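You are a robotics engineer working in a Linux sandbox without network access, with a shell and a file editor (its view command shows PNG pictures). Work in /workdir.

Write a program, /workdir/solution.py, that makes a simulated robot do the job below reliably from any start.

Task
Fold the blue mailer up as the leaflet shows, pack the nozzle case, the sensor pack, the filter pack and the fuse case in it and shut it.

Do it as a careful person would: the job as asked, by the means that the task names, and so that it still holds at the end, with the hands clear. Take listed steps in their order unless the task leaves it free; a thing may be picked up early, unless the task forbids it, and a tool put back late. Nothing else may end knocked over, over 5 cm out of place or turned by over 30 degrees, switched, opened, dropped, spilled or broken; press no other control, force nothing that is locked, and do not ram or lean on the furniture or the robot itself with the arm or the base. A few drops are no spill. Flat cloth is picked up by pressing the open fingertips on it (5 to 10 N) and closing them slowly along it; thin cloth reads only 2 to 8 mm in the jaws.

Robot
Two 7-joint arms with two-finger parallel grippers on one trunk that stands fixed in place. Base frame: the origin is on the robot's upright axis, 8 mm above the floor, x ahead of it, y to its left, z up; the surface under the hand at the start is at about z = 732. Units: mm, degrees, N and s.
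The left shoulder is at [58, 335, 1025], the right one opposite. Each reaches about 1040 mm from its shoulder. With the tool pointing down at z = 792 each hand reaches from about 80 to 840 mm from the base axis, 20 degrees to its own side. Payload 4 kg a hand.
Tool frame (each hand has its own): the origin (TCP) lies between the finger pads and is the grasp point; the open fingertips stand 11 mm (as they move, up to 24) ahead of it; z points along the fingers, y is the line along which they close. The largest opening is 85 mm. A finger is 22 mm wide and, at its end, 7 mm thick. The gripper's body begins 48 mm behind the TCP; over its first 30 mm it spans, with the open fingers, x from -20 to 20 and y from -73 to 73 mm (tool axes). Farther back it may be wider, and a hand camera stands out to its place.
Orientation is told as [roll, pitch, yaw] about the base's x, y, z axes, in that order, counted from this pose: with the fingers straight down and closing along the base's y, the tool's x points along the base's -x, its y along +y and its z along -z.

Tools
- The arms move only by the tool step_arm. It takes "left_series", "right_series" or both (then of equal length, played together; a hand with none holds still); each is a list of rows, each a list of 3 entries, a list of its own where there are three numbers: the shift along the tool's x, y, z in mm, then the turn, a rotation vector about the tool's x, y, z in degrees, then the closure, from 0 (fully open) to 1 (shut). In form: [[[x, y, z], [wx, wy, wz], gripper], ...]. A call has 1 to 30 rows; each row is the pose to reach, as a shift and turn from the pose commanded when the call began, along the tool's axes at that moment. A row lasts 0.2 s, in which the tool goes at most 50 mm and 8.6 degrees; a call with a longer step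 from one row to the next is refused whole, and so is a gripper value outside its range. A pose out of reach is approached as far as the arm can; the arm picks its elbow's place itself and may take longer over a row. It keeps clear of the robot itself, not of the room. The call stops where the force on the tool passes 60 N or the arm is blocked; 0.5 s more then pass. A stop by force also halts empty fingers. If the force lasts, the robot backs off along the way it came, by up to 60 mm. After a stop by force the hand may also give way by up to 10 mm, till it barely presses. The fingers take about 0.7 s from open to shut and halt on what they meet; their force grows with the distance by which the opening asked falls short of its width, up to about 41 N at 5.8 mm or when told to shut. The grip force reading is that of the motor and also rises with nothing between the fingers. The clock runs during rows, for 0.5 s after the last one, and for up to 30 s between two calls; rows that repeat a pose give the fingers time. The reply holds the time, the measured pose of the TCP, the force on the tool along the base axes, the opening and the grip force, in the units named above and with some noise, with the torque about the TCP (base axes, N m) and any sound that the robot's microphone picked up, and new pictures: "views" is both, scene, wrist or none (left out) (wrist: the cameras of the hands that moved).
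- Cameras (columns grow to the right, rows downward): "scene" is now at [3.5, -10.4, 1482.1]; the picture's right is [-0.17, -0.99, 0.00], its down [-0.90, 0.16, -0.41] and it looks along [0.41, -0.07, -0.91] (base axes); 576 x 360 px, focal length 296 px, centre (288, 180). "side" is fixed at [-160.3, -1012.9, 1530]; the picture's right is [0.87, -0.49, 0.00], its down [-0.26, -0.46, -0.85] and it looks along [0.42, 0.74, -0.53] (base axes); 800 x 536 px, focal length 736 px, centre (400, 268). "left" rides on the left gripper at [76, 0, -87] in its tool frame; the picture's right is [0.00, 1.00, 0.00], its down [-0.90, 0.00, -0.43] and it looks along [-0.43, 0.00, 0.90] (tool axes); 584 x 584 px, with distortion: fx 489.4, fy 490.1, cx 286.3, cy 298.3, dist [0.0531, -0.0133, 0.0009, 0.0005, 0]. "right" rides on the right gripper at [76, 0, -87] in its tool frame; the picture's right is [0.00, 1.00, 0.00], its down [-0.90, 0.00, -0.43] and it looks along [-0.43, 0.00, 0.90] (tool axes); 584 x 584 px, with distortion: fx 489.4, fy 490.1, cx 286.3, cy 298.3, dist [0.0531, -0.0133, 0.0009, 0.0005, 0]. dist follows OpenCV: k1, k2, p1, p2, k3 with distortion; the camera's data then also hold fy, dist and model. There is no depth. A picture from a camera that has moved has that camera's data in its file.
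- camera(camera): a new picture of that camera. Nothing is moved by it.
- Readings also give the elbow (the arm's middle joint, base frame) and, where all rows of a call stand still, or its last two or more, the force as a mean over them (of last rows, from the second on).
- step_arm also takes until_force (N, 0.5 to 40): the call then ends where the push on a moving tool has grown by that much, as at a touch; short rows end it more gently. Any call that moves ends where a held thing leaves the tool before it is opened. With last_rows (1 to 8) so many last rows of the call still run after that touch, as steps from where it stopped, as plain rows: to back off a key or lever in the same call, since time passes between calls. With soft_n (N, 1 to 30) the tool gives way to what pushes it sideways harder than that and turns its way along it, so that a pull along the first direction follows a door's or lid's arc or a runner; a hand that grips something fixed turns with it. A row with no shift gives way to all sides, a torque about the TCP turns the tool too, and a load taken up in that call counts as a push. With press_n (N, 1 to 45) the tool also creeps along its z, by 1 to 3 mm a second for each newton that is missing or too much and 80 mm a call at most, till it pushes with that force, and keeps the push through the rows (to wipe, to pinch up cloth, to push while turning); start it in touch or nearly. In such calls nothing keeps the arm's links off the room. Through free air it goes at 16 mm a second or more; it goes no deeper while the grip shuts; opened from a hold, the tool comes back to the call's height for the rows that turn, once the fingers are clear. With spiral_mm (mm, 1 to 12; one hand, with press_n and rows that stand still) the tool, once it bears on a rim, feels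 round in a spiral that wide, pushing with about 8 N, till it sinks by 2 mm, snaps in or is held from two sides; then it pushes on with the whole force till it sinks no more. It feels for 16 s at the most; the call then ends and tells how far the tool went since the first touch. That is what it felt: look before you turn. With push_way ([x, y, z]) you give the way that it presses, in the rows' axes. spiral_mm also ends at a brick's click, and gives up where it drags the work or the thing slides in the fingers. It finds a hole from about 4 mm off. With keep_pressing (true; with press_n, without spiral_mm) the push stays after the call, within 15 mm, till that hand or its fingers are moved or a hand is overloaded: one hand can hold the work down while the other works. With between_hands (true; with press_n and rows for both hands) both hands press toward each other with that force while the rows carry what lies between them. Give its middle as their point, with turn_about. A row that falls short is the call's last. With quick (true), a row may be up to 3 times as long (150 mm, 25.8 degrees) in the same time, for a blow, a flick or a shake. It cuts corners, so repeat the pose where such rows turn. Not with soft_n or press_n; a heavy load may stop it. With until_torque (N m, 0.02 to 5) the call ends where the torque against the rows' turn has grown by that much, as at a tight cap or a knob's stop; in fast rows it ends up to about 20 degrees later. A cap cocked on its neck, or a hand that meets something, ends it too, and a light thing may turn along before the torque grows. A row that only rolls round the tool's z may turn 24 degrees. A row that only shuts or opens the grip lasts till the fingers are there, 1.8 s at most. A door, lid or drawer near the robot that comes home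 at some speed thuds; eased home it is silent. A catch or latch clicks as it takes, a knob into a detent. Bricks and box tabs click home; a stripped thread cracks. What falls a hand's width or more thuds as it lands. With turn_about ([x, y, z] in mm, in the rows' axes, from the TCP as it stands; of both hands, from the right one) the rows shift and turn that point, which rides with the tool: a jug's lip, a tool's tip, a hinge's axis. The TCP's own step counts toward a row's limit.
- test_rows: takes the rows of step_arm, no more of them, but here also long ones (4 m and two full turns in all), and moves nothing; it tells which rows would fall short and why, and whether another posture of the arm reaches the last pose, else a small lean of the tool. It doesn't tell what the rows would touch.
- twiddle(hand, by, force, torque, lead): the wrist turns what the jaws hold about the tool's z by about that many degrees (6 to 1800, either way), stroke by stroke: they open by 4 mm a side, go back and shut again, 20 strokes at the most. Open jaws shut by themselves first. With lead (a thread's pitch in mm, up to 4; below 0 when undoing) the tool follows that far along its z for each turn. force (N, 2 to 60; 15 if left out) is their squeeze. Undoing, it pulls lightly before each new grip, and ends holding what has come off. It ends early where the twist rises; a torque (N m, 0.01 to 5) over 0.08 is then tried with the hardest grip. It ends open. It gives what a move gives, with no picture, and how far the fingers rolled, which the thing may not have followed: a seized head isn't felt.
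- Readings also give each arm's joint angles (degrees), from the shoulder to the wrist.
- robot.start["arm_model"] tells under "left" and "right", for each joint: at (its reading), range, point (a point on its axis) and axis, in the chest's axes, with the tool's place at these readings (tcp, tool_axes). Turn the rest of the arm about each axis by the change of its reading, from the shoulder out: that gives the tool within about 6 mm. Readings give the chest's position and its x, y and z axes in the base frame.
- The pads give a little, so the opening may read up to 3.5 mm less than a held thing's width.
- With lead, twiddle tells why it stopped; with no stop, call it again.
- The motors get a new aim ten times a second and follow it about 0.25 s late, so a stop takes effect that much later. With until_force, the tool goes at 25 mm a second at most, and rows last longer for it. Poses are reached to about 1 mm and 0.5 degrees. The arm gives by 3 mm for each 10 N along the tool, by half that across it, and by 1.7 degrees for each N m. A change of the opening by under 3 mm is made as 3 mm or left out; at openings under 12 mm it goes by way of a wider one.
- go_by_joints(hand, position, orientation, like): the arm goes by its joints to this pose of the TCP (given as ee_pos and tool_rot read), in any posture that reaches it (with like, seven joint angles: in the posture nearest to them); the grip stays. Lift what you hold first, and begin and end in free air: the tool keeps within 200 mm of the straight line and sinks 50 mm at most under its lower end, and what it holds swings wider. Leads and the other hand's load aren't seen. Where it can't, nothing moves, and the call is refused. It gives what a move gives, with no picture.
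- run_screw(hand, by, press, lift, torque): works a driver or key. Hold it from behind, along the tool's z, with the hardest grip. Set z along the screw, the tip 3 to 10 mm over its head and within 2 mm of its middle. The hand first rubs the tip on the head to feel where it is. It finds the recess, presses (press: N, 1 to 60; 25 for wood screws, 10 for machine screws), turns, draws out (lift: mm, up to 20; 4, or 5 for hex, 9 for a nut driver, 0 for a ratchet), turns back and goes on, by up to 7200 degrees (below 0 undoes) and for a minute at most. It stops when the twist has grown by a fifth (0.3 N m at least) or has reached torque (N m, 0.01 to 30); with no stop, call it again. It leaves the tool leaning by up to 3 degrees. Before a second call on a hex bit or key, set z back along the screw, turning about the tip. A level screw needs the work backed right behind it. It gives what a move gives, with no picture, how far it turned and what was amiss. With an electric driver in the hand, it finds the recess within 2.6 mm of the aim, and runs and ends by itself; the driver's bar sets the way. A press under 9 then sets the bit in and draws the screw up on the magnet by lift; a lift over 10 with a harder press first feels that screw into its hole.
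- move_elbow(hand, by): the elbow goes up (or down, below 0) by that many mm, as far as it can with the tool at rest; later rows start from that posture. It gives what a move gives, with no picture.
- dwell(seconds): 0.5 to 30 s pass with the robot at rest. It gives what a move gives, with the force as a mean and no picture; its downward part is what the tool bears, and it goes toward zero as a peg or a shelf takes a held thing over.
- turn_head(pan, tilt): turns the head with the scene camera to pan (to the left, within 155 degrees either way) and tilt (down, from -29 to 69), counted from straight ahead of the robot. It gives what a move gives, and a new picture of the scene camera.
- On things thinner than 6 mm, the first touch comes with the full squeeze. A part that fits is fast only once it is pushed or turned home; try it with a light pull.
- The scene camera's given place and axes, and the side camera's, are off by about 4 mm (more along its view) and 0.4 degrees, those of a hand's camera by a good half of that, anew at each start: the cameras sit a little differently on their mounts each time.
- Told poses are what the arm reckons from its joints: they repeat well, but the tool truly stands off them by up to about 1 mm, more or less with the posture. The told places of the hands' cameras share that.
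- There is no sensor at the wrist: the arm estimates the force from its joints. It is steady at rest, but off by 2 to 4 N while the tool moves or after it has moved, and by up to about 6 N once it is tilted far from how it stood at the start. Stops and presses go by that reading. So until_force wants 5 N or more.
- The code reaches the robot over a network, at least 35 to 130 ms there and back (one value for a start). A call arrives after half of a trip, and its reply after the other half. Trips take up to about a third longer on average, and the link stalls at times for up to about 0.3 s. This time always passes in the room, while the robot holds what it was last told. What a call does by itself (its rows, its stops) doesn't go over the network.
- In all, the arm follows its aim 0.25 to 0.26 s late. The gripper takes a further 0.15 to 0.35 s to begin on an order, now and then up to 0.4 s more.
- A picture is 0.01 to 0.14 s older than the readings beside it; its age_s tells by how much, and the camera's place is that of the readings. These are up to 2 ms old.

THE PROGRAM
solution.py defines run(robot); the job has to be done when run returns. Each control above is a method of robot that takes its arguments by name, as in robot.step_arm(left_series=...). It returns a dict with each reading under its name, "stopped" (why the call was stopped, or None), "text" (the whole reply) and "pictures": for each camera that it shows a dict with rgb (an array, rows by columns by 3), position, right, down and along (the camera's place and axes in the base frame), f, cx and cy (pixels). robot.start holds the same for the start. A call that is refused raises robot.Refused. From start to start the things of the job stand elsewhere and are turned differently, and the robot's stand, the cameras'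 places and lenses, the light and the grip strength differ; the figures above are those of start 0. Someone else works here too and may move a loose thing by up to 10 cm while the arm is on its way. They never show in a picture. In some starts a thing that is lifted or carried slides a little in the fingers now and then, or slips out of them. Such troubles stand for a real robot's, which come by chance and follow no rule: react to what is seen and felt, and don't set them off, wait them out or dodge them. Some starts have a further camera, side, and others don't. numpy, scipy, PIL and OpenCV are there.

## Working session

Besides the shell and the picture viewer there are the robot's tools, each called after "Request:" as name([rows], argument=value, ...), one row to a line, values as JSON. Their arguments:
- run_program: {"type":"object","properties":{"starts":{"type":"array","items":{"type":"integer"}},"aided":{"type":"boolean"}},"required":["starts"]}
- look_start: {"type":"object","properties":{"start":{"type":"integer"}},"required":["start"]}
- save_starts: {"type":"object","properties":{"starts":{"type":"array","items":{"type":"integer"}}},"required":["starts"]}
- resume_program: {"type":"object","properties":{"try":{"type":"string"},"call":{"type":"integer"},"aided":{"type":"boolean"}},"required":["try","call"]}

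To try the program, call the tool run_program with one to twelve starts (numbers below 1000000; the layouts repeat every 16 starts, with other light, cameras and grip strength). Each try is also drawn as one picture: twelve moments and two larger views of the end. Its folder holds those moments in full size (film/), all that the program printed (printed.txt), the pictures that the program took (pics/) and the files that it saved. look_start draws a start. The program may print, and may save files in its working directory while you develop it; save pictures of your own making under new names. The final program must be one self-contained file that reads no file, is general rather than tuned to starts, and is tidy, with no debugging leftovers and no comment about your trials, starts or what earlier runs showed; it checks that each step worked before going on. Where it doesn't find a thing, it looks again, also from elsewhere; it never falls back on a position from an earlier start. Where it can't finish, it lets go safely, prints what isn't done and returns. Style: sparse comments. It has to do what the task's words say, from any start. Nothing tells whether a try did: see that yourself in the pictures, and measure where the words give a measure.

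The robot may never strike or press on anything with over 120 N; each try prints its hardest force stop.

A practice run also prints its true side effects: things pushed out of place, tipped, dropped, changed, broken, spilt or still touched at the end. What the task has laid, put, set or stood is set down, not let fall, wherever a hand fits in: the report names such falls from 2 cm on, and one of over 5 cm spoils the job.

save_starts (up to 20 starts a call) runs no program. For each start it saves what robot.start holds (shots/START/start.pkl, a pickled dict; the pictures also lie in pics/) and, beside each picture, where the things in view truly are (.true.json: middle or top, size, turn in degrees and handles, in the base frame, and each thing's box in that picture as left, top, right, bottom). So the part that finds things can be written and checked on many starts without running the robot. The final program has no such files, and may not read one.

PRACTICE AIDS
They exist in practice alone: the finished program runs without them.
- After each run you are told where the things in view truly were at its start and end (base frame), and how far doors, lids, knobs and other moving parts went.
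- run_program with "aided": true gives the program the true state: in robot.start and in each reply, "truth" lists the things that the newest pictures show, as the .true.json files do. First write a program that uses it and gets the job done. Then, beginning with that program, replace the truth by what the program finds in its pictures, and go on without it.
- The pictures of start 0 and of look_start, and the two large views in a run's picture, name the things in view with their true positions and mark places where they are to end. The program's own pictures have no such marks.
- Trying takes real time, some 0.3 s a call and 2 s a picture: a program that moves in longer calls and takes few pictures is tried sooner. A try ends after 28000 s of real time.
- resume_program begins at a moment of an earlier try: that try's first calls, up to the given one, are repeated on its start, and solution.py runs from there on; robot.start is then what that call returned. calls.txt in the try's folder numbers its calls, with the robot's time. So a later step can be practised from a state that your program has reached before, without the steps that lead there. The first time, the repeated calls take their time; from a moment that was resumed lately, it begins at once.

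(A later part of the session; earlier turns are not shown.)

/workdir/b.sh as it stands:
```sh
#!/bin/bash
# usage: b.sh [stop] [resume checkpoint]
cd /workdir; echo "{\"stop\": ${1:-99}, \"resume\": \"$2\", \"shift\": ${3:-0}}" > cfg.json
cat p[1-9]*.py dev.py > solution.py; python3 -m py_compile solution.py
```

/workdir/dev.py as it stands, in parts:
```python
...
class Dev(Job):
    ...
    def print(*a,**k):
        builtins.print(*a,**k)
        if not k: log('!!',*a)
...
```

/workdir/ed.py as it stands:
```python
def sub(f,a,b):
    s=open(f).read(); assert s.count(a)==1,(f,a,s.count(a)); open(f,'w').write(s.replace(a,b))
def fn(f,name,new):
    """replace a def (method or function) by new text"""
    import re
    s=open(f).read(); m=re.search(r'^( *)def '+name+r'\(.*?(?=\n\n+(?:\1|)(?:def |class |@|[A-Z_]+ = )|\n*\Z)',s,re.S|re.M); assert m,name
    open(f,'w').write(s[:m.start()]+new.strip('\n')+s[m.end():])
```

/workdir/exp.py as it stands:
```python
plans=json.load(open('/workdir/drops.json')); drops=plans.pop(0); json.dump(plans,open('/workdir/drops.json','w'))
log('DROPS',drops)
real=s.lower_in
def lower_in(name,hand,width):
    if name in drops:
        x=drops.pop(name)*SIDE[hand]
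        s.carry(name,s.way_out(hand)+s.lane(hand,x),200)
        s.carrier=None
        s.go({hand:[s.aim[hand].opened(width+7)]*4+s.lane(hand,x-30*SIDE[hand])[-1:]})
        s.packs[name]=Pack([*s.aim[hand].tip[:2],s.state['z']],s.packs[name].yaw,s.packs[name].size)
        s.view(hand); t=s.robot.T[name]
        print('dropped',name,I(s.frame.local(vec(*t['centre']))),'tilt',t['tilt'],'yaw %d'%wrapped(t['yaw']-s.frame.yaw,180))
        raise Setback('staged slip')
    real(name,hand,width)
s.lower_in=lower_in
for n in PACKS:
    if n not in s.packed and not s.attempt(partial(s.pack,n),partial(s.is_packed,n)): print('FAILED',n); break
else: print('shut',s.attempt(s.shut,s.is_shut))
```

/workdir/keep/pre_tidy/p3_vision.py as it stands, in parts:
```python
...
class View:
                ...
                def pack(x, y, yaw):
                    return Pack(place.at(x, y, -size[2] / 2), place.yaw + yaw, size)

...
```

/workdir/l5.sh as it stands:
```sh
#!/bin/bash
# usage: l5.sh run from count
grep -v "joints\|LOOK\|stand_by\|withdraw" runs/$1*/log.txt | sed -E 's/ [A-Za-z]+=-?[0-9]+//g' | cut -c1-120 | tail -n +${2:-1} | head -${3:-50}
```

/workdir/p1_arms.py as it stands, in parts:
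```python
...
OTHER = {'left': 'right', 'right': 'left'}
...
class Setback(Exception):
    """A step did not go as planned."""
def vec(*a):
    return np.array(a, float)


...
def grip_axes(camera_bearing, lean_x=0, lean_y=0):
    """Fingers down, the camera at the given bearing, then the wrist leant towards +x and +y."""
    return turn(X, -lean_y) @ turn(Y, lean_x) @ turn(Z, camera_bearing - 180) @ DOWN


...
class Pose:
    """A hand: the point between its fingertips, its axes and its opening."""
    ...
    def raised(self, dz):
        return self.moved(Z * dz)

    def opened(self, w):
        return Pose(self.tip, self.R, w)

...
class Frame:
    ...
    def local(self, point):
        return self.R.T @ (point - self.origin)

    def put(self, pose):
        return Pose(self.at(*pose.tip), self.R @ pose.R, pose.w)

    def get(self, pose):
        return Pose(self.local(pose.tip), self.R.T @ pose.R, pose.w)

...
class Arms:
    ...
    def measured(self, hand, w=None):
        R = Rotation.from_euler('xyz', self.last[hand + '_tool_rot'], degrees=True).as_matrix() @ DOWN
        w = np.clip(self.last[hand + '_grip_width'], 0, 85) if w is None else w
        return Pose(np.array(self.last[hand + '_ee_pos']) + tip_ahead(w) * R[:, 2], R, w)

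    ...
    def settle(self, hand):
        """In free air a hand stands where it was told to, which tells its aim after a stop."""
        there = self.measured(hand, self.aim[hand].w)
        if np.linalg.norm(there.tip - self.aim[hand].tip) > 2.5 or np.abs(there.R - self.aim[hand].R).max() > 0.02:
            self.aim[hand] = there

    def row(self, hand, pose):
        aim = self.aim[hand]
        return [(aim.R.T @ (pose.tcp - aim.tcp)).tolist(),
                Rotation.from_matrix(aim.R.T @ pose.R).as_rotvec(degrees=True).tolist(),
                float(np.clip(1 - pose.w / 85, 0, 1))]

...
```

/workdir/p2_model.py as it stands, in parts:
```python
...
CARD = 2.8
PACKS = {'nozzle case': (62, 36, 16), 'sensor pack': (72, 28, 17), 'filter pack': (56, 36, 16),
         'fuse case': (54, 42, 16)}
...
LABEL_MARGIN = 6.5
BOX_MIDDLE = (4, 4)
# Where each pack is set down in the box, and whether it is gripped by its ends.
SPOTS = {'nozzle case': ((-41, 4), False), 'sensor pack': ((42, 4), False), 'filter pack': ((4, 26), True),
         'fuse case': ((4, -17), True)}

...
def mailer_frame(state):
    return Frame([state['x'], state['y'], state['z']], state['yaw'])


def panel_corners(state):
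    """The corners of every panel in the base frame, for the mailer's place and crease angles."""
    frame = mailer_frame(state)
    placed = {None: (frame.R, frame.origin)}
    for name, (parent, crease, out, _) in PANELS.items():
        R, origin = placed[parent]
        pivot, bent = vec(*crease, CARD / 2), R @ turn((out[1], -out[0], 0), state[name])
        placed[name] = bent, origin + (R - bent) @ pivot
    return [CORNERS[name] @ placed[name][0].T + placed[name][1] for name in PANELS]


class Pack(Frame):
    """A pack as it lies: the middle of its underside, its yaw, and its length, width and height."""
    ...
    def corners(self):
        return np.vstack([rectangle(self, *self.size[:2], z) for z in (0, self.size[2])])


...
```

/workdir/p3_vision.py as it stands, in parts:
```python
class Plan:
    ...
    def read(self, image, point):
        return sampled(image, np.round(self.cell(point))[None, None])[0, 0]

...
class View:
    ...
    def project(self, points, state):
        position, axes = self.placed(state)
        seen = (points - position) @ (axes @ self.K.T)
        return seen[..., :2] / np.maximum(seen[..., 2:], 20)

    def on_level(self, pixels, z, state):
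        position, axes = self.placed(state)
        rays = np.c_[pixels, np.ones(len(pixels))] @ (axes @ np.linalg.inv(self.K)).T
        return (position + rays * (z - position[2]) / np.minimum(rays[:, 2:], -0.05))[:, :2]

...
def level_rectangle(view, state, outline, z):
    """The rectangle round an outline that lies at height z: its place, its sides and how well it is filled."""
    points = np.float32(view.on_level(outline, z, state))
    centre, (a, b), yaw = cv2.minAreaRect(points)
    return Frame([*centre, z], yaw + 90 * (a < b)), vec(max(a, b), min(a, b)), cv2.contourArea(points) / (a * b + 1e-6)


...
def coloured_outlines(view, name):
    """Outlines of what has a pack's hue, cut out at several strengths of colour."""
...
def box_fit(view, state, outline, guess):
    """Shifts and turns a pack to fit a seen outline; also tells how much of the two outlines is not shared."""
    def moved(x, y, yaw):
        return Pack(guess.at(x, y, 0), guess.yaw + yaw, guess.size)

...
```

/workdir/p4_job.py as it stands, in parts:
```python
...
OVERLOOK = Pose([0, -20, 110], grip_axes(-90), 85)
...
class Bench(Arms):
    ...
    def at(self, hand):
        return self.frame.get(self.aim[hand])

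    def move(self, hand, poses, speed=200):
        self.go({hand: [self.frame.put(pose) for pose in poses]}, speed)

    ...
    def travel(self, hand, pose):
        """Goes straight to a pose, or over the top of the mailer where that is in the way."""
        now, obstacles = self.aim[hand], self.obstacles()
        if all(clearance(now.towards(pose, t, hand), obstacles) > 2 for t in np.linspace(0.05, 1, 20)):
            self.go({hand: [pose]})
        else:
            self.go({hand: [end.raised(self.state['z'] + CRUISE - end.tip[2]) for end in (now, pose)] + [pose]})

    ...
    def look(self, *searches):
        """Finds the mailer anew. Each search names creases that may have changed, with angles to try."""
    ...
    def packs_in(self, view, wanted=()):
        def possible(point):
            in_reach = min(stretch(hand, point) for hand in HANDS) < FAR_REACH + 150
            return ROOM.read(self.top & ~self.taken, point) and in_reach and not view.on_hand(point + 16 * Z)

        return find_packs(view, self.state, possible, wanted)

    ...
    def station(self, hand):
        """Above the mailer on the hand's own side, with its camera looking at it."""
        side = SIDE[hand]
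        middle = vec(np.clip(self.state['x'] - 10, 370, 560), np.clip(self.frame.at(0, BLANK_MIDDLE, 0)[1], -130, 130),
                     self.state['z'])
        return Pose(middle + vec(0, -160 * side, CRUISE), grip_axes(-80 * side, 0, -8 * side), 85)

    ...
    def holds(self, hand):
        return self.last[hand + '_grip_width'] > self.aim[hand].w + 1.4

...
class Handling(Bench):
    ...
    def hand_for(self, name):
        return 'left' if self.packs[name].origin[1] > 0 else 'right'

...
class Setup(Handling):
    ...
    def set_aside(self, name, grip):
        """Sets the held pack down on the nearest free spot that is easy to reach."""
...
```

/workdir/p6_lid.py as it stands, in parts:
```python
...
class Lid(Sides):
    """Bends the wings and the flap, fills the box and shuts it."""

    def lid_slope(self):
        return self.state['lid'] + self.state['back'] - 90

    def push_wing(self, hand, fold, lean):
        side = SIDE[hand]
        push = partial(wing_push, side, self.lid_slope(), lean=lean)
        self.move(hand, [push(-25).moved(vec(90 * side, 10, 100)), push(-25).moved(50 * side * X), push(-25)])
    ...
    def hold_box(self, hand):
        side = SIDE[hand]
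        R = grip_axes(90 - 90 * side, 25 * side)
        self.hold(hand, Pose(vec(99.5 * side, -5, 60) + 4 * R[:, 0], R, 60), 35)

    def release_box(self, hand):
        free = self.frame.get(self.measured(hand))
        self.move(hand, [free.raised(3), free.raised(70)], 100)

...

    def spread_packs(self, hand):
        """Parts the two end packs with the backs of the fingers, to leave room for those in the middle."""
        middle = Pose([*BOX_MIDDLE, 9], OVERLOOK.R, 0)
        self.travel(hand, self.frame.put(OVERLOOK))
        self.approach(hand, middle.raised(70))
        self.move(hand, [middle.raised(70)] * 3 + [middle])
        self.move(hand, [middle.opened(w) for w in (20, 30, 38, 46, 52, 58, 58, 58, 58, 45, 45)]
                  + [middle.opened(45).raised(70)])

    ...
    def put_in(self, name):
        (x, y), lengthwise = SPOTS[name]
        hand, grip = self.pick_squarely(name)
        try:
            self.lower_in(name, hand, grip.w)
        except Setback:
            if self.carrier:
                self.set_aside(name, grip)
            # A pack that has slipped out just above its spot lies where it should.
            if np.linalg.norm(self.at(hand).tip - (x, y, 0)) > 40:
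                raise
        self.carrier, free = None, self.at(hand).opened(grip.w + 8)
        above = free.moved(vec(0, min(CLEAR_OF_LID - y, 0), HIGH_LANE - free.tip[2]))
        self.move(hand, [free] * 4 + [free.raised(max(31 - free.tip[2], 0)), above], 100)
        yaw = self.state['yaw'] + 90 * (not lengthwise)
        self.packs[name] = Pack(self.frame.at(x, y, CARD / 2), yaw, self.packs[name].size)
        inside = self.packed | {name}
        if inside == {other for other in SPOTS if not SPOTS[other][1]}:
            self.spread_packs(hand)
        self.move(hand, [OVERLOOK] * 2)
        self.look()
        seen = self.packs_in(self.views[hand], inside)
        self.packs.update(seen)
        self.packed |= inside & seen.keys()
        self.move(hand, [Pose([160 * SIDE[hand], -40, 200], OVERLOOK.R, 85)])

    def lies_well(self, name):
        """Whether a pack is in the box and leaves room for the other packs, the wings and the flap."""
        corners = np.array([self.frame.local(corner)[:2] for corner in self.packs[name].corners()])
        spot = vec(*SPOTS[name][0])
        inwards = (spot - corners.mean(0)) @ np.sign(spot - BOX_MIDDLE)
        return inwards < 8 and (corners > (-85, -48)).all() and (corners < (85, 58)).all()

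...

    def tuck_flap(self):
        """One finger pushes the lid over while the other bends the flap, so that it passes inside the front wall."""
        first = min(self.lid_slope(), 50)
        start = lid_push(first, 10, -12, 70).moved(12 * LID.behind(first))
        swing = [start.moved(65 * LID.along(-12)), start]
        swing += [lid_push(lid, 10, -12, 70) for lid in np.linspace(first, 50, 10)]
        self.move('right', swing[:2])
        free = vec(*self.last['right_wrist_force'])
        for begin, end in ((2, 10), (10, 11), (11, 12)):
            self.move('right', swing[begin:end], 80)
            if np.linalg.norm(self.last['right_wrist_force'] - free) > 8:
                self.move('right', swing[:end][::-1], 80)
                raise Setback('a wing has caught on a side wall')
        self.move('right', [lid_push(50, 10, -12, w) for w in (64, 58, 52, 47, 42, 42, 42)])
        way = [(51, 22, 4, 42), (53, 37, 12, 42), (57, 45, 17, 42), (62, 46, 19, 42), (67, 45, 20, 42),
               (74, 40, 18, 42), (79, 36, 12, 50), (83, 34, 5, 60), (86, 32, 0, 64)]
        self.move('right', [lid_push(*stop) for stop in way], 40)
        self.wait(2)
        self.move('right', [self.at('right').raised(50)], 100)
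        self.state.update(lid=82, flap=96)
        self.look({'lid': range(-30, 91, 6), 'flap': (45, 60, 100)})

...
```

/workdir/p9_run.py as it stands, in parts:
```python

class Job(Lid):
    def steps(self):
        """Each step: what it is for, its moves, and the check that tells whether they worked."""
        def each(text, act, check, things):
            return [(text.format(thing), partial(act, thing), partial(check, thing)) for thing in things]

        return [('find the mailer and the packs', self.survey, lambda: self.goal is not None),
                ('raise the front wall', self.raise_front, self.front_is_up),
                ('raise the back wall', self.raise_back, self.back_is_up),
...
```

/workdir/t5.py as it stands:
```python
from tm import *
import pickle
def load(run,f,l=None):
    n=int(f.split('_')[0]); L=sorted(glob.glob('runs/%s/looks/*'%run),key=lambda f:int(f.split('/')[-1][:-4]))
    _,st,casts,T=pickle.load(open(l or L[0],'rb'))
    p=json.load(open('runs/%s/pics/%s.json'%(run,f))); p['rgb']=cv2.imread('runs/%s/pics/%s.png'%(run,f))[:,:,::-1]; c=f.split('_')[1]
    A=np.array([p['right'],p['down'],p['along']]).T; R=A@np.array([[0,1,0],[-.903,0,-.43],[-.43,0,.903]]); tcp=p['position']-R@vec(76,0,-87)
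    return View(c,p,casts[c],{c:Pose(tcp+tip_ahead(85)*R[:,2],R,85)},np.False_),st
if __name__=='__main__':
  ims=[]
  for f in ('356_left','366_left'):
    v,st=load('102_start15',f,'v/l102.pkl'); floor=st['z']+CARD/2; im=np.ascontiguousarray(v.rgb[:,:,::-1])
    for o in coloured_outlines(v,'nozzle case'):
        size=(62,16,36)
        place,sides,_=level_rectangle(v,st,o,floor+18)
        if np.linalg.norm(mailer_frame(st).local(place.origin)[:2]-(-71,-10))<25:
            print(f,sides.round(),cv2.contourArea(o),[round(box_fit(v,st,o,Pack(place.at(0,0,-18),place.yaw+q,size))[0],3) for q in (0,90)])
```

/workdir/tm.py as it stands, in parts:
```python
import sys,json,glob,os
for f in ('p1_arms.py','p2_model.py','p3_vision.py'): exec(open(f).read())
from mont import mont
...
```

```bash
cd /workdir && mkdir -p keep/c12 && cp p[1-9]*.py keep/c12/ && python3 - <<'EOF'
from ed import *
s=open('p6_lid.py').read()
a,b=s.index("    def spread_packs"),s.index("    def tuck_flap")
packing=s[a:b].rstrip('\n')+'\n'
s=(s[:a]+s[b:]).replace("Bends the wings and the flap, fills the box and shuts it.","Bends the wings and the flap and shuts the lid.")
open('p6_lid.py','w').write(s)
new='''

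class Packing(Lid):
    """Fills the box, and takes out again what has fallen into it."""

    def look_inside(self, hand, name):
        self.travel(hand, self.frame.put(OVERLOOK))
        self.move(hand, [OVERLOOK] * 3)
        self.look()
        view = self.views[hand]
        others = [pack for other, pack in self.packs_in(view, self.packed).items() if other != name]
        return fallen_pack(view, self.state, name, others)

    def rake(self, hand, start, end):
        """Draws a pack along inside the box, under fingertips that follow it down as it settles."""
        start = np.clip(start, (-75, -33), (75, 25))
        touch = Pose([*start, 54], grip_axes(-90, 0, -8), 0)
        self.move(hand, [touch.raised(30)] * 4 + [touch])
        way = [self.frame.put(touch.moved(vec(*(end - start), 0) * max(t, 0))) for t in np.linspace(-1, 1, 30)]
        self.last = self.robot.step_arm(**{hand + '_series': [self.row(hand, pose) for pose in way]}, press_n=7,
                                        push_way=(-way[0].R[2]).tolist())
        self.aim[hand] = self.measured(hand, 0)
        self.move(hand, [self.at(hand).raised(70)], 100)
        self.settle(hand)

    def fish_out(self, name):
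        """Rakes a fallen pack onto the free part of the floor, grips it above its neighbours and sets it aside."""
        hand, free = self.hand_for(name), np.minimum(SPOTS[name][0], (30, -5))
        for i in range(4):
            found = self.look_inside(hand, name)
            if not found:
                return
            middle, width = found
            if i == 3 or (np.abs(middle - free) < (6, 12)).all():
                break
            self.rake(hand, middle, free)
        jaws = Pose([*middle, 13.5], OVERLOOK.R, min(width + 8, 85))
        self.move(hand, [jaws.raised(65)] * 3)
        self.move(hand, [jaws], 40)
        for w in np.arange(jaws.w - 6, 8, -3.2):
            self.move(hand, [jaws.opened(w)] * 2)
            if self.holds(hand):
                self.carrier = hand
                return self.set_aside(name, self.aim[hand])
        raise Setback(f'the fingers have missed the {name} in the box')

    def pick(self, name):
        if len(self.locked) == 2 and (np.abs(self.frame.local(self.packs[name].origin)[:2]) < (140, 57)).all():
            self.fish_out(name)
        return super().pick(name)

'''
open('p7_packing.py','w').write(new+packing)
sub('p9_run.py','class Job(Lid)','class Job(Packing)')
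open('p3_vision.py','a').write('''

def fallen_pack(view, state, name, others):
    """The middle of a pack that lies anyhow in the box, and its width along the box; None if it is not there."""
    frame, found = mailer_frame(state), []
    for outline in coloured_outlines(view, name):
        place, sides, _ = level_rectangle(view, state, outline, state['z'] + 13)
        middle, along = frame.local(place.origin)[:2], view.on_level(outline, place.origin[2], state) @ frame.R[:2, 0]
        if ((np.abs(middle) < (105, 55)).all() and sides[0] < 100 and sides[1] > 12
                and all(np.linalg.norm((place.origin - other.origin)[:2]) > 20 for other in others)):
            found.append((sides.prod(), (middle, np.ptp(along))))
    return max(found, key=lambda patch: patch[0], default=(0, None))[1]
''')
EOF
python3 lint.py | grep -v "unused local"; cat lint.py | grep -n "p[0-9\[]" ; python3 - <<'EOF'
from t5 import *
v,st=load('102_start15','366_left','v/l102.pkl')
for n in PACKS: print(n,fallen_pack(v,st,n,[]))
EOF
python3 - <<'EOF'
from ed import *
sub('keep/exp_drop.py',"for n in PACKS:\n","""real_search=s.search; cnt=[0]
def search(*a):
    cnt[0]+=1
    if cnt[0]>4: raise RuntimeError('too many searches')
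    return real_search(*a)
s.search=search
for n in PACKS:
""")
EOF
cp keep/exp_drop.py exp.py; echo '[{"nozzle case":90,"sensor pack":70,"filter pack":40,"fuse case":65}]' > drops.json; ./b.sh 99 runs/074_start15/cp10.pkl
```

```text
unused globals set()
undefined self. set()
unused attrs set()
long 0 lines 1679
2:src=''.join(open(f).read() for f in sorted(__import__('glob').glob('/workdir/p[1-9]*.py')))
nozzle case (array([-78.4937182 ,  -1.19078797]), np.float64(30.125325649138595))
sensor pack None
filter pack None
fuse case (array([-75.94103501,  -2.65183729]), np.float64(33.06884624398655))
```

Request:
resume_program(try="074_start15", call=292, aided=true)

```text
start 15: the program ran to its end; ended at 985 s after 332 calls; force stops 0; side effects: none; picture: runs/103_start15/film.png
truly, at the start (base frame, mm): blue mailer middle [530.0, -27.0, 744.0], turned -130.0 degrees; nozzle case middle [427.0, 334.0, 750.0], turned -32.0 degrees; blue mailer inside top [533.0, -30.0, 745.0], turned -130.0 degrees; sensor pack middle [428.0, 240.0, 751.0], turned -134.0 degrees; filter pack middle [462.0, -331.0, 750.0], turned 120.0 degrees; fuse case middle [665.0, -325.0, 750.0], turned -69.0 degrees; blue mailer right back ear middle [516.0, -172.0, 744.0], turned to 0.0 degrees (shut 90.0, open 0.0); blue mailer right lid wing middle [589.0, -219.0, 744.0], turned to 0.0 degrees (shut 90.0, open 0.0); blue mailer right inner wall middle [406.0, -172.0, 744.0], turned to 0.0 degrees (shut 90.0, open 0.0); blue mailer right wall top middle [427.0, -148.0, 744.0], turned to 0.0 degrees (shut 90.0, open 0.0); blue mailer right outer wall middle [447.0, -124.0, 744.0], turned to -0.0 degrees (shut 90.0, open 0.0); blue mailer back wall middle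 [594.0, -82.0, 744.0], turned to -0.0 degrees (shut 90.0, open 0.0); blue mailer left front ear middle [544.0, 118.0, 744.0], turned to -0.0 degrees (shut 90.0, open 0.0); blue mailer lid middle [658.0, -136.0, 744.0], turned to -0.0 degrees (shut 90.0, open 0.0); blue mailer right front ear middle [388.0, -64.0, 744.0], turned to -0.0 degrees (shut 90.0, open 0.0); blue mailer front wall middle [465.0, 28.0, 744.0], turned to 0.0 degrees (shut 90.0, open 0.0)
truly, at the end (base frame, mm): 
truly, parts that move: blue mailer right back ear turns from 90 (shut) to 0 (open) degrees: 0 at the start, 0 to 89.5 on the way, 89.5 at the end; blue mailer right lid wing turns from 90 (shut) to 0 (open) degrees: 0 at the start, 0 to 90.2 on the way, 90 at the end; blue mailer right inner wall turns from 90 (shut) to 0 (open) degrees: 0 at the start, 0 to 86.4 on the way, 86.4 at the end; blue mailer right wall top turns from 90 (shut) to 0 (open) degrees: 0 at the start, 0 to 92.9 on the way, 92.9 at the end; blue mailer right outer wall turns from 90 (shut) to 0 (open) degrees: -0 at the start, -0 to 89.5 on the way, 89.5 at the end; blue mailer back wall turns from 90 (shut) to 0 (open) degrees: -0 at the start, -0 to 89.5 on the way, 89.5 at the end; blue mailer left front ear turns from 90 (shut) to 0 (open) degrees: -0 at the start, -0 to 89.5 on the way, 89.5 at the end; blue mailer lid turns from 90 (shut) to 0 (open) degrees: -0 at the start, -29.2 to -0 on the way, -29.1 at the end
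dropped nozzle case -55,-20,11 tilt 180 yaw -89
Setback: staged slip
FAILED nozzle case
```

```bash
cd /workdir && ./l5.sh 103 14 50
```

```text
!! Setback: staged slip
  SEE 309 s fil 462,-332 e0,-1 sen 537,320 e-3,0
311 t535 travel:4 |l 0.9,-19.7,109.5 w83.2 F1,-1,0 M-0,-0 y-0
312 t536 look_inside:2 |l 0.4,-19.6,109.4 w83.2 F1,-1,0 M-0,-0 y-0
  SEE 315 l
316 t540 rake:4 |l -52.6,-16.1,53.7 w0.0 F0,-1,-0 M-1,-0 y-0
    ~~ 317 nozzle case 439,55,753 -> 450,44,753 tilt 180
318 t548 rake:9 |l -41.2,-4.9,86.8 w0.0 F1,-0,-1 
319 t549 travel:4 |l -0.1,-20.2,110.2 w84.8 F0,0,-1 
320 t550 look_inside:2 |l -0.1,-20.2,110.1 w84.8 F1,0,-1 
  SEE 323 l
324 t553 fish_out:12 |l -45.0,-6.8,78.8 w46.8 F2,0,0 
325 t555 fish_out:13 |l -45.0,-6.7,16.6 w47.2 F-1,-2,6 M-1,-1 y-0
326 t556 fish_out:15 |l -44.9,-6.8,14.6 w40.3 F1,-1,2 M-1,-1 y-0
327 t558 fish_out:15 |l -45.8,-6.9,13.9 w37.2 F1,-2,1 M-1,-1 y-0
328 t560 fish_out:15 |l -45.7,-6.9,14.2 w36.3 F-2,-1,1 M-1,-1 y-0
    ~~ 329 nozzle case 450,46,753 -> 601,221,750 tilt 180
329 t566 carry:3 |l -221.1,145.2,11.3 w36.3 F-1,-1,6 M-1,-1 y-0
330 t568 set_aside:12 |l -220.1,144.1,118.2 w85.0 F1,0,-1 M-1,-1 y-0
  SEE 331 l sen 539,320 e-1,0 noz 600,221 e-1,0
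332 t569 travel:4 |l -217.7,144.8,107.1 w85.0 F2,-1,0 M-1,-1 y-0
  SEE 333 l noz 600,221 e-1,0
334 t571 travel:4 |l -218.2,144.2,41.9 w52.5 F-0,-1,-0 M-1,-1 y-0
  SEE 335 l noz 600,221 e-1,-0
336 t572 travel:4 |l -218.0,144.7,31.7 w52.5 F1,-1,1 M-1,-1 y-0
337 t574 pick:22 |l -217.8,144.5,6.7 w52.5 F0,-0,0 M-1,-1 y-0
338 t575 pick:23 |l -218.0,144.1,6.9 w35.9 F0,-0,0 M-1,-1 y-0
    ~~ 342 nozzle case 600,221,750 -> 464,42,822 tilt 180
342 t580 carry:3 |l -40.9,3.9,78.4 w35.9 F0,-1,-0 M0,-0 y-0
  SLIDE 0.0 -0.9,0.9,-1.6 tilt 180
    ~~ 346 nozzle case 464,43,822 -> 464,44,760 tilt 180
346 t582 carry:3 |l -41.5,4.1,17.1 w35.9 F1,-1,-0 M2,-1 y-0
347 t583 carry:3 |l -41.3,4.7,10.2 w35.9 F1,-1,1 M1,-1 y-0
348 t587 put_in:13 |l -40.5,3.8,78.1 w41.2 F0,0,0 M-3,-0 y-0
349 t588 put_in:19 |l 0.9,-20.1,109.3 w85.0 F1,-0,0 M-3,-0 y-0
  SEE 352 l MISSED nozzle case
353 t591 put_in:24 |l -159.2,-39.9,200.4 w85.0 F0,-1,-1 M-1,-0 y0
  SEE 358 s fil 462,-332 e0,-1 sen 537,322 e-3,2
360 t608 travel:4 |l 0.2,-20.3,109.5 w85.0 F1,-1,-1 M0,0 y0
361 t609 look_inside:2 |l 0.2,-20.1,109.8 w85.0 F0,-1,-1 M0,0 y0
  SEE 364 l
365 t612 rake:4 |l -41.5,6.7,53.7 w0.0 F0,-0,-0 M0,0 y0
367 t620 rake:9 |l -41.2,-4.7,87.5 w0.0 F1,-1,-2 M0,0 y0
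368 t622 travel:4 |l 0.3,-20.3,108.7 w85.0 F0,-1,0 M0,0 y0
369 t623 look_inside:2 |l 0.3,-20.3,108.8 w85.0 F0,-1,0 M0,0 y0
  SEE 372 l
373 t625 fish_out:12 |l -40.5,-5.4,77.7 w46.0 F0,-1,-0 M0,0 y0
374 t627 fish_out:13 |l -40.2,-5.7,14.1 w46.0 F2,1,2 M0,0 y0
375 t629 fish_out:15 |l -41.0,-5.1,12.8 w39.9 F-0,-0,-0 M-1,0 y0
376 t630 fish_out:15 |l -40.9,-5.1,12.5 w36.8 F0,-1,-0 M-1,0 y0
```

```bash
cd /workdir && cat > t6.py <<'EOF'
from t5 import *
run,name=sys.argv[1],sys.argv[2]
fs=sorted(glob.glob('runs/%s/pics/*t.png'%run),key=lambda f:int(f.split('/')[-1].split('_')[0]))
fs=[f.split('/')[-1][:-4] for f in fs if (lambda j:j['position'][2]<1000 and abs(j['position'][1])<12 and j['along'][0]>.3)(json.load(open(f[:-4]+'.json')))]
ims=[]
for f in [fs[int(i)] for i in sys.argv[3:]]:
    v,st=load(run,f); floor=st['z']+CARD/2; im=np.ascontiguousarray(v.rgb[:,:,::-1]); best=[]
    for o in coloured_outlines(v,name):
        size=PACKS[name]
        place,sides,_=level_rectangle(v,st,o,floor+8)
        if (abs(mailer_frame(st).local(place.origin)[:2])<(90,50)).all():
            a,p=box_fit(v,st,o,Pack(place.at(0,0,-8),place.yaw,size)); best.append((a,sides,o,p))
    if best:
        a,sides,o,p=min(best,key=lambda b:b[0]); print(f,round(a,3),sides.round())
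        cv2.polylines(im,[np.int32(o)],True,(0,255,0),1); cv2.polylines(im,[cv2.convexHull(np.int32(v.project(p.corners(),st)))],True,(255,255,255),1)
    ims.append(im[150:420])
cv2.imwrite('v/a.png',np.hstack(ims))
EOF
python3 t6.py 103_start15 'nozzle case' 1 2
```

```text
367_left 0.108 [64. 39.]
396_left 0.117 [64. 39.]
```

View /workdir/v/a.png

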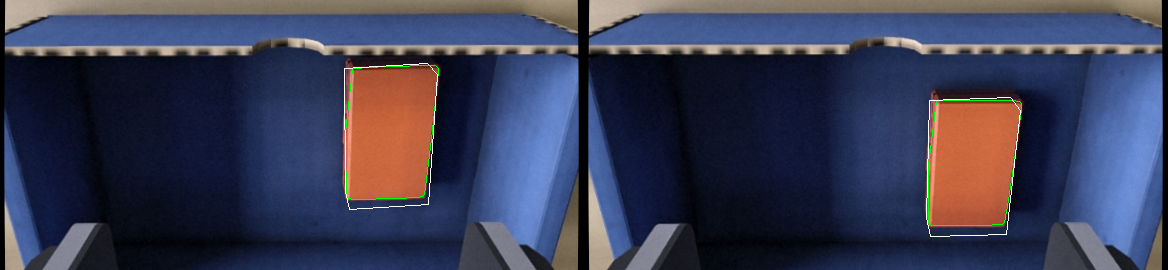

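```bash
cd /workdir && python3 - <<'EOF'
from ed import *
fn('p3_vision.py','fallen_pack','''
def fallen_pack(view, state, name, others):
    """A pack that lies anyhow in the box beside the others, known by its colour alone."""
    found = []
    for outline in coloured_outlines(view, name):
        place, sides, _ = level_rectangle(view, state, outline, state['z'] + 16)
        if (over_base(state, place) and sides[0] < 100 and sides[1] > 12
                and all(np.linalg.norm((place.origin - other.origin)[:2]) > 20 for other in others)):
            found.append(Pack(place.at(0, 0, CARD / 2 - 16), place.yaw, (*sides, 16)))
    return max(found, key=lambda pack: pack.size.prod(), default=None)
''')
sub('p2_model.py','''def panel_corners(state):''','''def over_base(state, place, margin=0):
    return (np.abs(mailer_frame(state).local(place.origin)[:2]) < vec(98, 56.5) + margin).all()


def panel_corners(state):''')
fn('p7_packing.py','look_inside','''
    def look_inside(self, hand, name):
        """Looks into the box, and tells whether this pack lies in it."""
        self.travel(hand, self.frame.put(OVERLOOK))
        self.move(hand, [OVERLOOK] * 2)
        self.look()
        view, wanted = self.views[hand], self.packed | {name}
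        seen = self.packs_in(view, wanted)
        self.packs.update(seen)
        for unseen in sorted(wanted - seen.keys(), key=list(PACKS).index):
            if pack := fallen_pack(view, self.state, unseen, seen.values()):
                seen[unseen] = pack
        self.packs[name] = seen.get(name, self.packs[name])
        return name in seen and over_base(self.state, seen[name])
''')
sub('p7_packing.py','''            found = self.look_inside(hand, name)
            if not found:
                return
            middle, width = found
''','''            if not self.look_inside(hand, name):
                return
            middle, width = self.footprint(name).mean(0), np.ptp(self.footprint(name)[:, 0])
''')
sub('p7_packing.py','''    def look_inside(''','''    def footprint(self, name):
        return np.array([self.frame.local(corner)[:2] for corner in self.packs[name].corners()])

    def look_inside(''')
sub('p7_packing.py','''        corners = np.array([self.frame.local(corner)[:2] for corner in self.packs[name].corners()])
        spot = vec(*SPOTS[name][0])
''','''        corners, spot = self.footprint(name), vec(*SPOTS[name][0])
''')
sub('p7_packing.py',"(np.abs(self.frame.local(self.packs[name].origin)[:2]) < (140, 57)).all()","over_base(self.state, self.packs[name], 40)")
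sub('p7_packing.py','''        inside = self.packed | {name}
        if inside == {other for other in SPOTS if not SPOTS[other][1]}:
            self.spread_packs(hand)
        self.move(hand, [OVERLOOK] * 2)
        self.look()
        seen = self.packs_in(self.views[hand], inside)
        self.packs.update(seen)
        self.packed |= inside & seen.keys()
''','''        if self.packed | {name} == {other for other in SPOTS if not SPOTS[other][1]}:
            self.spread_packs(hand)
        if self.look_inside(hand, name):
            self.packed.add(name)
''')
EOF
python3 lint.py | grep -v "unused local"
echo '[{"nozzle case":92,"sensor pack":70,"filter pack":40,"fuse case":65}]' > drops.json; ./b.sh 99 runs/074_start15/cp10.pkl
```

```text
unused globals set()
undefined self. set()
unused attrs set()
long 0 lines 1685
```

Request:
resume_program(try="074_start15", call=292, aided=true)

```text
start 15: the program ran to its end; ended at 1010 s after 353 calls; force stops 0; side effects: spare sensor was dropped, not set down; sensor pack was let fall 6 cm into its place; picture: runs/104_start15/film.png
truly, at the start (base frame, mm): blue mailer middle [530.0, -27.0, 744.0], turned -130.0 degrees; nozzle case middle [427.0, 334.0, 750.0], turned -32.0 degrees; blue mailer inside top [533.0, -30.0, 745.0], turned -130.0 degrees; sensor pack middle [428.0, 240.0, 751.0], turned -134.0 degrees; filter pack middle [462.0, -331.0, 750.0], turned 120.0 degrees; fuse case middle [665.0, -325.0, 750.0], turned -69.0 degrees; blue mailer right back ear middle [516.0, -172.0, 744.0], turned to 0.0 degrees (shut 90.0, open 0.0); blue mailer right lid wing middle [589.0, -219.0, 744.0], turned to 0.0 degrees (shut 90.0, open 0.0); blue mailer right inner wall middle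 [406.0, -172.0, 744.0], turned to 0.0 degrees (shut 90.0, open 0.0); blue mailer right wall top middle [427.0, -148.0, 744.0], turned to 0.0 degrees (shut 90.0, open 0.0); blue mailer right outer wall middle [447.0, -124.0, 744.0], turned to -0.0 degrees (shut 90.0, open 0.0); blue mailer back wall middle [594.0, -82.0, 744.0], turned to -0.0 degrees (shut 90.0, open 0.0); blue mailer left front ear middle [544.0, 118.0, 744.0], turned to -0.0 degrees (shut 90.0, open 0.0); blue mailer lid middle [658.0, -136.0, 744.0], turned to -0.0 degrees (shut 90.0, open 0.0); blue mailer right front ear middle [388.0, -64.0, 744.0], turned to -0.0 degrees (shut 90.0, open 0.0); blue mailer front wall middle [465.0, 28.0, 744.0], turned to 0.0 degrees (shut 90.0, open 0.0)
truly, at the end (base frame, mm): blue mailer middle [553.0, -235.0, 744.0], turned -96.0 degrees; nozzle case middle [552.0, -275.0, 753.0], turned 176.0 degrees; blue mailer inside top [557.0, -236.0, 745.0], turned -96.0 degrees; sensor pack middle [540.0, -182.0, 754.0], turned 174.0 degrees; filter pack middle [485.0, -528.0, 750.0], turned 93.0 degrees; fuse case middle [667.0, -370.0, 750.0], turned -69.0 degrees; blue mailer tuck flap middle [652.0, -246.0, 920.0], turned to 51.1 degrees (shut 90.0, open 0.0); blue mailer right lid wing middle [609.0, -329.0, 860.0], turned to 89.4 degrees (shut 90.0, open 0.0); blue mailer lid middle [636.0, -244.0, 849.0], turned to -28.3 degrees (shut 90.0, open 0.0); blue mailer right wall top middle [543.0, -330.0, 801.0], turned to 91.2 degrees (shut 90.0, open 0.0); blue mailer left lid wing middle [628.0, -155.0, 860.0], turned to 87.5 degrees (shut 90.0, open 0.0); blue mailer right inner wall middle [544.0, -326.0, 772.0], turned to 88.0 degrees (shut 90.0, open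 0.0); blue mailer right outer wall middle [543.0, -333.0, 772.0], turned to 89.5 degrees (shut 90.0, open 0.0); blue mailer right front ear middle [512.0, -326.0, 771.0], turned to 89.5 degrees (shut 90.0, open 0.0); blue mailer right back ear middle [575.0, -333.0, 771.0], turned to 89.5 degrees (shut 90.0, open 0.0); blue mailer front wall middle [497.0, -229.0, 772.0], turned to 89.5 degrees (shut 90.0, open 0.0)
truly, parts that move: blue mailer right back ear turns from 90 (shut) to 0 (open) degrees: 0 at the start, 0 to 90 on the way, 89.5 at the end; blue mailer right lid wing turns from 90 (shut) to 0 (open) degrees: 0 at the start, 0 to 90.2 on the way, 89.4 at the end; blue mailer right inner wall turns from 90 (shut) to 0 (open) degrees: 0 at the start, 0 to 88 on the way, 88 at the end; blue mailer right wall top turns from 90 (shut) to 0 (open) degrees: 0 at the start, 0 to 92.9 on the way, 91.2 at the end; blue mailer right outer wall turns from 90 (shut) to 0 (open) degrees: -0 at the start, -0 to 90.4 on the way, 89.5 at the end; blue mailer back wall turns from 90 (shut) to 0 (open) degrees: -0 at the start, -0 to 89.9 on the way, 89.9 at the end; blue mailer left front ear turns from 90 (shut) to 0 (open) degrees: -0 at the start, -0 to 90.4 on the way, 89.5 at the end; blue mailer lid turns from 90 (shut) to 0 (open) degrees: -0 at the start, -29.4 to -0 on the way, -28.3 at the end
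dropped nozzle case -72,-17,21 tilt 90 yaw -84
Setback: staged slip
dropped sensor pack -74,-18,18 tilt 38 yaw 89
Setback: staged slip
Setback: a pose is out of reach
Setback: the sensor pack has slipped out of the fingers
Setback: the mailer does not look as expected
Setback: the fingers cannot get at the fuse case
Setback: the fingers cannot get at the fuse case
Setback: the fingers cannot get at the fuse case
Setback: the fingers cannot get at the fuse case
Setback: the fingers cannot get at the fuse case
FAILED sensor pack
```

```bash
cd /workdir && ./l5.sh 104 14 200 | grep -v "travel\|look_inside\|pick:\|SEE.* s \|put_in" | head -75 | cut -c1-105
```

```text
!! Setback: staged slip
  SEE 315 l MISSED nozzle case
316 t540 rake:4 |l -74.7,-9.0,54.1 w0.0 F1,-1,1 M0,-1 y-0
    ~~ 317 nozzle case 442,72,763 -> 445,57,753 tilt 180
318 t548 rake:9 |l -40.6,-4.9,108.0 w0.0 F0,-1,-0 M0,-1 y-0
  SEE 323 l noz 447,59 e2,2
324 t554 rake:4 |l -58.7,-13.8,53.6 w0.0 F0,0,-0 M0,-1 y-0
    ~~ 325 nozzle case 445,57,753 -> 453,42,753 tilt 180
326 t561 rake:9 |l -41.2,-5.9,86.4 w0.0 F1,0,0 M0,-1 y-0
  SEE 331 l noz 458,43 e5,1
332 t566 fish_out:11 |l -42.6,-1.6,78.8 w50.0 F1,-0,1 M0,-1 y-0
333 t569 fish_out:12 |l -42.0,-1.6,15.9 w50.4 F1,-1,5 M0,-1 y-0
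334 t570 fish_out:14 |l -42.4,-1.7,14.5 w44.3 F0,-1,2 M0,-1 y-0
335 t571 fish_out:14 |l -43.1,-1.8,14.2 w41.2 F1,-1,-0 M-1,-1 y-0
336 t572 fish_out:14 |l -42.5,-1.4,13.6 w37.6 F1,-1,-1 M-1,0 y-0
337 t574 fish_out:14 |l -42.5,-1.4,13.7 w36.8 F1,-1,-0 M-1,0 y-0
    ~~ 338 nozzle case 453,42,753 -> 600,218,750 tilt 180
338 t581 carry:3 |l -219.8,144.8,10.5 w36.3 F0,-0,4 M-1,0 y-0
339 t583 set_aside:12 |l -220.3,143.8,117.9 w85.0 F0,-0,0 
  SEE 340 l noz 600,223 e-0,5
  SEE 342 l noz 598,217 e-2,-1
  SEE 344 l noz 599,217 e-1,-1
    ~~ 351 nozzle case 600,218,750 -> 464,42,821 tilt 180
351 t596 carry:3 |l -41.2,4.0,78.4 w35.9 F-0,-1,-1 M0,1 y-0
  SLIDE 0.0 -0.4,-0.4,-0.6 tilt 180
    ~~ 355 nozzle case 464,42,821 -> 465,43,760 tilt 180
355 t598 carry:3 |l -41.1,4.3,17.0 w35.9 F1,-1,-1 M1,0 y-0
356 t599 carry:3 |l -41.1,4.9,10.6 w35.9 F2,0,1 M1,0 y-0
  SEE 362 l MISSED nozzle case
  SEE 370 l sen 540,321 e-0,1
  SEE 372 l sen 540,321 e0,1
    ~~ 376 sensor pack 540,320,751 -> 438,74,822 tilt 1
376 t632 carry:3 |l -69.9,-20.3,78.5 w27.9 F-0,-0,-0 M-0,0 y-0
    ~~ 377 sensor pack 438,74,822 -> 441,78,760 tilt 38
377 t634 lower_in:5 |l -40.0,-19.6,78.0 w25.6 F-1,-0,-0 M-0,-1 y-0
!! dropped sensor pack -74,-18,18 tilt 38 yaw 89
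!! Setback: staged slip
  SEE 391 l noz 470,48 e5,2 MISSED sensor pack
392 t660 rake:4 |l -68.5,-7.9,54.1 w0.0 F1,-0,-0 M-0,-0 y-1
    ~~ 393 nozzle case 465,46,753 -> 469,-17,753 tilt 180
394 t668 rake:9 |l 29.9,-5.0,87.0 w0.0 F0,-0,-0 M-0,-0 y-1
  SEE 399 l noz 475,-17 e6,-0 MISSED sensor pack
400 t674 rake:4 |l -72.9,-12.3,54.1 w0.0 F1,-1,0 M-0,0 y-1
    ~~ 401 blue mailer 460,5,744 -> 470,-93,744 tilt 0
    ~~ 401 nozzle case 469,-17,753 -> 479,-115,753 tilt 180
    ~~ 401 sensor pack 440,78,754 -> 450,-20,753 tilt 0
402 t682 rake:9 |l 29.9,-4.9,88.1 w0.0 F1,-0,-0 M98,7 y-1
  SEE 407 l MISSED nozzle case MISSED sensor pack
408 t688 rake:4 |l -71.0,-11.2,54.0 w0.0 F0,-0,-0 M1,-1 y-0
    ~~ 409 blue mailer 470,-93,744 -> 477,-151,744 tilt 0
    ~~ 409 nozzle case 479,-115,753 -> 486,-173,753 tilt 180
    ~~ 409 sensor pack 450,-21,754 -> 457,-79,753 tilt 0
    >> 409 left hand out of reach, approached as far as the arm can: row 25 (row 25: the arm would meet t
    >> 410 left hand out of reach, approached as far as the arm can: row 3 (row 3: the arm would meet the
410 t696 rake:9 |l -10.9,-7.9,65.8 w0.0 F-0,-0,-0 M59,5 y1
!! Setback: a pose is out of reach
    >> 412 left hand out of reach, approached as far as the arm can: row 5 (row 5: the arm would meet the
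    >> 413 left hand out of reach, approached as far as the arm can: row 5 (row 5: the arm would meet the
    >> 414 left hand out of reach, approached as far as the arm can: row 5 (row 5: the arm would meet the
  HOME left 10,16,19,98,-14,69,-65 -> -45,14,-28,103,7,65,15
  SEE 424 r fil 463,-331 e1,0
  SEE 426 r fil 463,-330 e1,1
    ~~ 430 filter pack 462,-332,750 -> 464,-352,790 tilt 0
    ~~ 431 filter pack 464,-352,790 -> 479,-457,751 tilt 0
431 t746 carry:3 |r 305.8,-6.5,7.1 w55.6 F-1,1,0 M1,0 y0
432 t748 set_aside:12 |r 306.0,-6.6,117.4 w85.0 F-1,1,-0 M1,0 y0
  SEE 433 r fil 481,-456 e2,1
  SEE 440 r fus 666,-325 e1,0
  SEE 442 r fus 667,-324 e2,1
    ~~ 446 fuse case 665,-325,750 -> 667,-369,751 tilt 0
446 t766 carry:3 |r 224.2,184.4,7.3 w54.0 F-0,1,0 M0,1 y0
447 t768 set_aside:12 |r 223.8,184.0,116.8 w85.0 F-0,1,0 M0,1 y0
  SEE 448 r fus 668,-370 e1,0
  SEE 459 r MISSED sensor pack
460 t786 rake:4 |r -70.9,-13.8,52.1 w0.0 F-1,1,-1 M1,1 y0
```

```bash
cd /workdir && python3 - <<'EOF'
from ed import *
sub('p2_model.py','BOX_MIDDLE = (4, 4)','BOX_MIDDLE = (-4, 4)')
sub('p2_model.py','''SPOTS = {'nozzle case': ((-41, 4), False), 'sensor pack': ((42, 4), False), 'filter pack': ((4, 26), True),
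         'fuse case': ((4, -17), True)}''','''SPOTS = {'nozzle case': ((41, 4), False), 'sensor pack': ((-42, 4), False), 'filter pack': ((-4, 26), True),
         'fuse case': ((-4, -17), True)}''')
fn('p7_packing.py','rake','''
    def rake(self, hand, start, end):
        """Draws a pack along inside the held box, under fingertips that follow it down as it settles."""
        start, other = np.clip(start, (-75, -33), (75, 25)), OTHER[hand]
        touch = Pose([*start, 54], grip_axes(-90, 0, -8), 0)
        self.hold_box(other)
        self.move(hand, [touch.raised(30)] * 4 + [touch])
        way = [self.frame.put(touch.moved(vec(*(end - start), 0) * max(t, 0))) for t in np.linspace(-1, 1, 30)]
        self.last = self.robot.step_arm(**{hand + '_series': [self.row(hand, pose) for pose in way]}, press_n=7,
                                        push_way=(-way[0].R[2]).tolist())
        self.aim[hand] = self.measured(hand, 0)
        self.move(hand, [self.at(hand).raised(70)], 100)
        self.settle(hand)
        self.release_box(other)
        self.travel(other, self.station(other))
''')
sub('p7_packing.py',"np.minimum(SPOTS[name][0], (30, -5))","np.clip(SPOTS[name][0], (-30, -20), (0, -5))")
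EOF
python3 lint.py | grep -v "unused local"
echo '[{"sensor pack":85,"filter pack":40,"fuse case":65}]' > drops.json; ./b.sh 99 runs/074_start15/cp10.pkl
```

```text
unused globals set()
undefined self. set()
unused attrs set()
long 0 lines 1688
```

Request:
resume_program(try="074_start15", call=292, aided=true)

```text
start 15: the program ran to its end; ended at 1555 s after 761 calls; force stops 0; side effects: none; picture: runs/105_start15/film.png
truly, at the start (base frame, mm): blue mailer middle [530.0, -27.0, 744.0], turned -130.0 degrees; nozzle case middle [427.0, 334.0, 750.0], turned -32.0 degrees; blue mailer inside top [533.0, -30.0, 745.0], turned -130.0 degrees; sensor pack middle [428.0, 240.0, 751.0], turned -134.0 degrees; filter pack middle [462.0, -331.0, 750.0], turned 120.0 degrees; fuse case middle [665.0, -325.0, 750.0], turned -69.0 degrees; blue mailer right back ear middle [516.0, -172.0, 744.0], turned to 0.0 degrees (shut 90.0, open 0.0); blue mailer right lid wing middle [589.0, -219.0, 744.0], turned to 0.0 degrees (shut 90.0, open 0.0); blue mailer right inner wall middle [406.0, -172.0, 744.0], turned to 0.0 degrees (shut 90.0, open 0.0); blue mailer right wall top middle [427.0, -148.0, 744.0], turned to 0.0 degrees (shut 90.0, open 0.0); blue mailer right outer wall middle [447.0, -124.0, 744.0], turned to -0.0 degrees (shut 90.0, open 0.0); blue mailer back wall middle [594.0, -82.0, 744.0], turned to -0.0 degrees (shut 90.0, open 0.0); blue mailer left front ear middle [544.0, 118.0, 744.0], turned to -0.0 degrees (shut 90.0, open 0.0); blue mailer lid middle [658.0, -136.0, 744.0], turned to -0.0 degrees (shut 90.0, open 0.0); blue mailer right front ear middle [388.0, -64.0, 744.0], turned to -0.0 degrees (shut 90.0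, open 0.0); blue mailer front wall middle [465.0, 28.0, 744.0], turned to 0.0 degrees (shut 90.0, open 0.0)
truly, at the end (base frame, mm): blue mailer middle [458.0, -1.0, 744.0], turned -90.0 degrees; nozzle case middle [463.0, -57.0, 753.0], turned -180.0 degrees; blue mailer inside top [462.0, -1.0, 745.0], turned -90.0 degrees; sensor pack middle [459.0, 60.0, 754.0], turned -178.0 degrees; filter pack middle [412.0, 304.0, 750.0], turned -14.0 degrees; fuse case middle [665.0, -325.0, 750.0], turned -69.0 degrees; blue mailer left lid wing middle [524.0, 87.0, 860.0], turned to 88.1 degrees (shut 90.0, open 0.0); blue mailer right lid wing middle [525.0, -88.0, 860.0], turned to 90.0 degrees (shut 90.0, open 0.0); blue mailer left wall top middle [458.0, 94.0, 801.0], turned to 90.1 degrees (shut 90.0, open 0.0); blue mailer right wall top middle [459.0, -96.0, 800.0], turned to 92.7 degrees (shut 90.0, open 0.0); blue mailer tuck flap middle [560.0, 0.0, 919.0], turned to 51.4 degrees (shut 90.0, open 0.0); blue mailer left outer wall middle [458.0, 98.0, 772.0], turned to 89.5 degrees (shut 90.0, open 0.0); blue mailer right outer wall middle [459.0, -100.0, 772.0], turned to 89.5 degrees (shut 90.0, open 0.0); blue mailer left inner wall middle [458.0, 90.0, 773.0], turned to 89.2 degrees (shut 90.0, open 0.0); blue mailer left front ear middle [426.0, 94.0, 771.0], turned to 89.5 degrees (shut 90.0, open 0.0); blue mailer right inner wall middle [459.0, -92.0, 772.0], turned to 86.5 degrees (shut 90.0, open 0.0)
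truly, parts that move: blue mailer right back ear turns from 90 (shut) to 0 (open) degrees: 0 at the start, 0 to 89.5 on the way, 89.5 at the end; blue mailer right lid wing turns from 90 (shut) to 0 (open) degrees: 0 at the start, 0 to 90.2 on the way, 90 at the end; blue mailer right inner wall turns from 90 (shut) to 0 (open) degrees: 0 at the start, 0 to 86.5 on the way, 86.5 at the end; blue mailer right wall top turns from 90 (shut) to 0 (open) degrees: 0 at the start, 0 to 92.9 on the way, 92.7 at the end; blue mailer right outer wall turns from 90 (shut) to 0 (open) degrees: -0 at the start, -0 to 90.4 on the way, 89.5 at the end; blue mailer back wall turns from 90 (shut) to 0 (open) degrees: -0 at the start, -0 to 89.6 on the way, 89.6 at the end; blue mailer left front ear turns from 90 (shut) to 0 (open) degrees: -0 at the start, -0 to 90 on the way, 89.5 at the end; blue mailer lid turns from 90 (shut) to 0 (open) degrees: -0 at the start, -29.2 to -0 on the way, -29 at the end
dropped sensor pack -66,-18,37 tilt 61 yaw 79
Setback: staged slip
dropped filter pack 43,-22,27 tilt 0 yaw 2
Setback: staged slip
Setback: the filter pack has slipped out of the fingers
Setback: the fingers cannot get at the filter pack
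Setback: the filter pack has slipped out of the fingers
Setback: the nozzle case has slipped out of the fingers
Setback: the fingers cannot get at the nozzle case
FAILED filter pack
```

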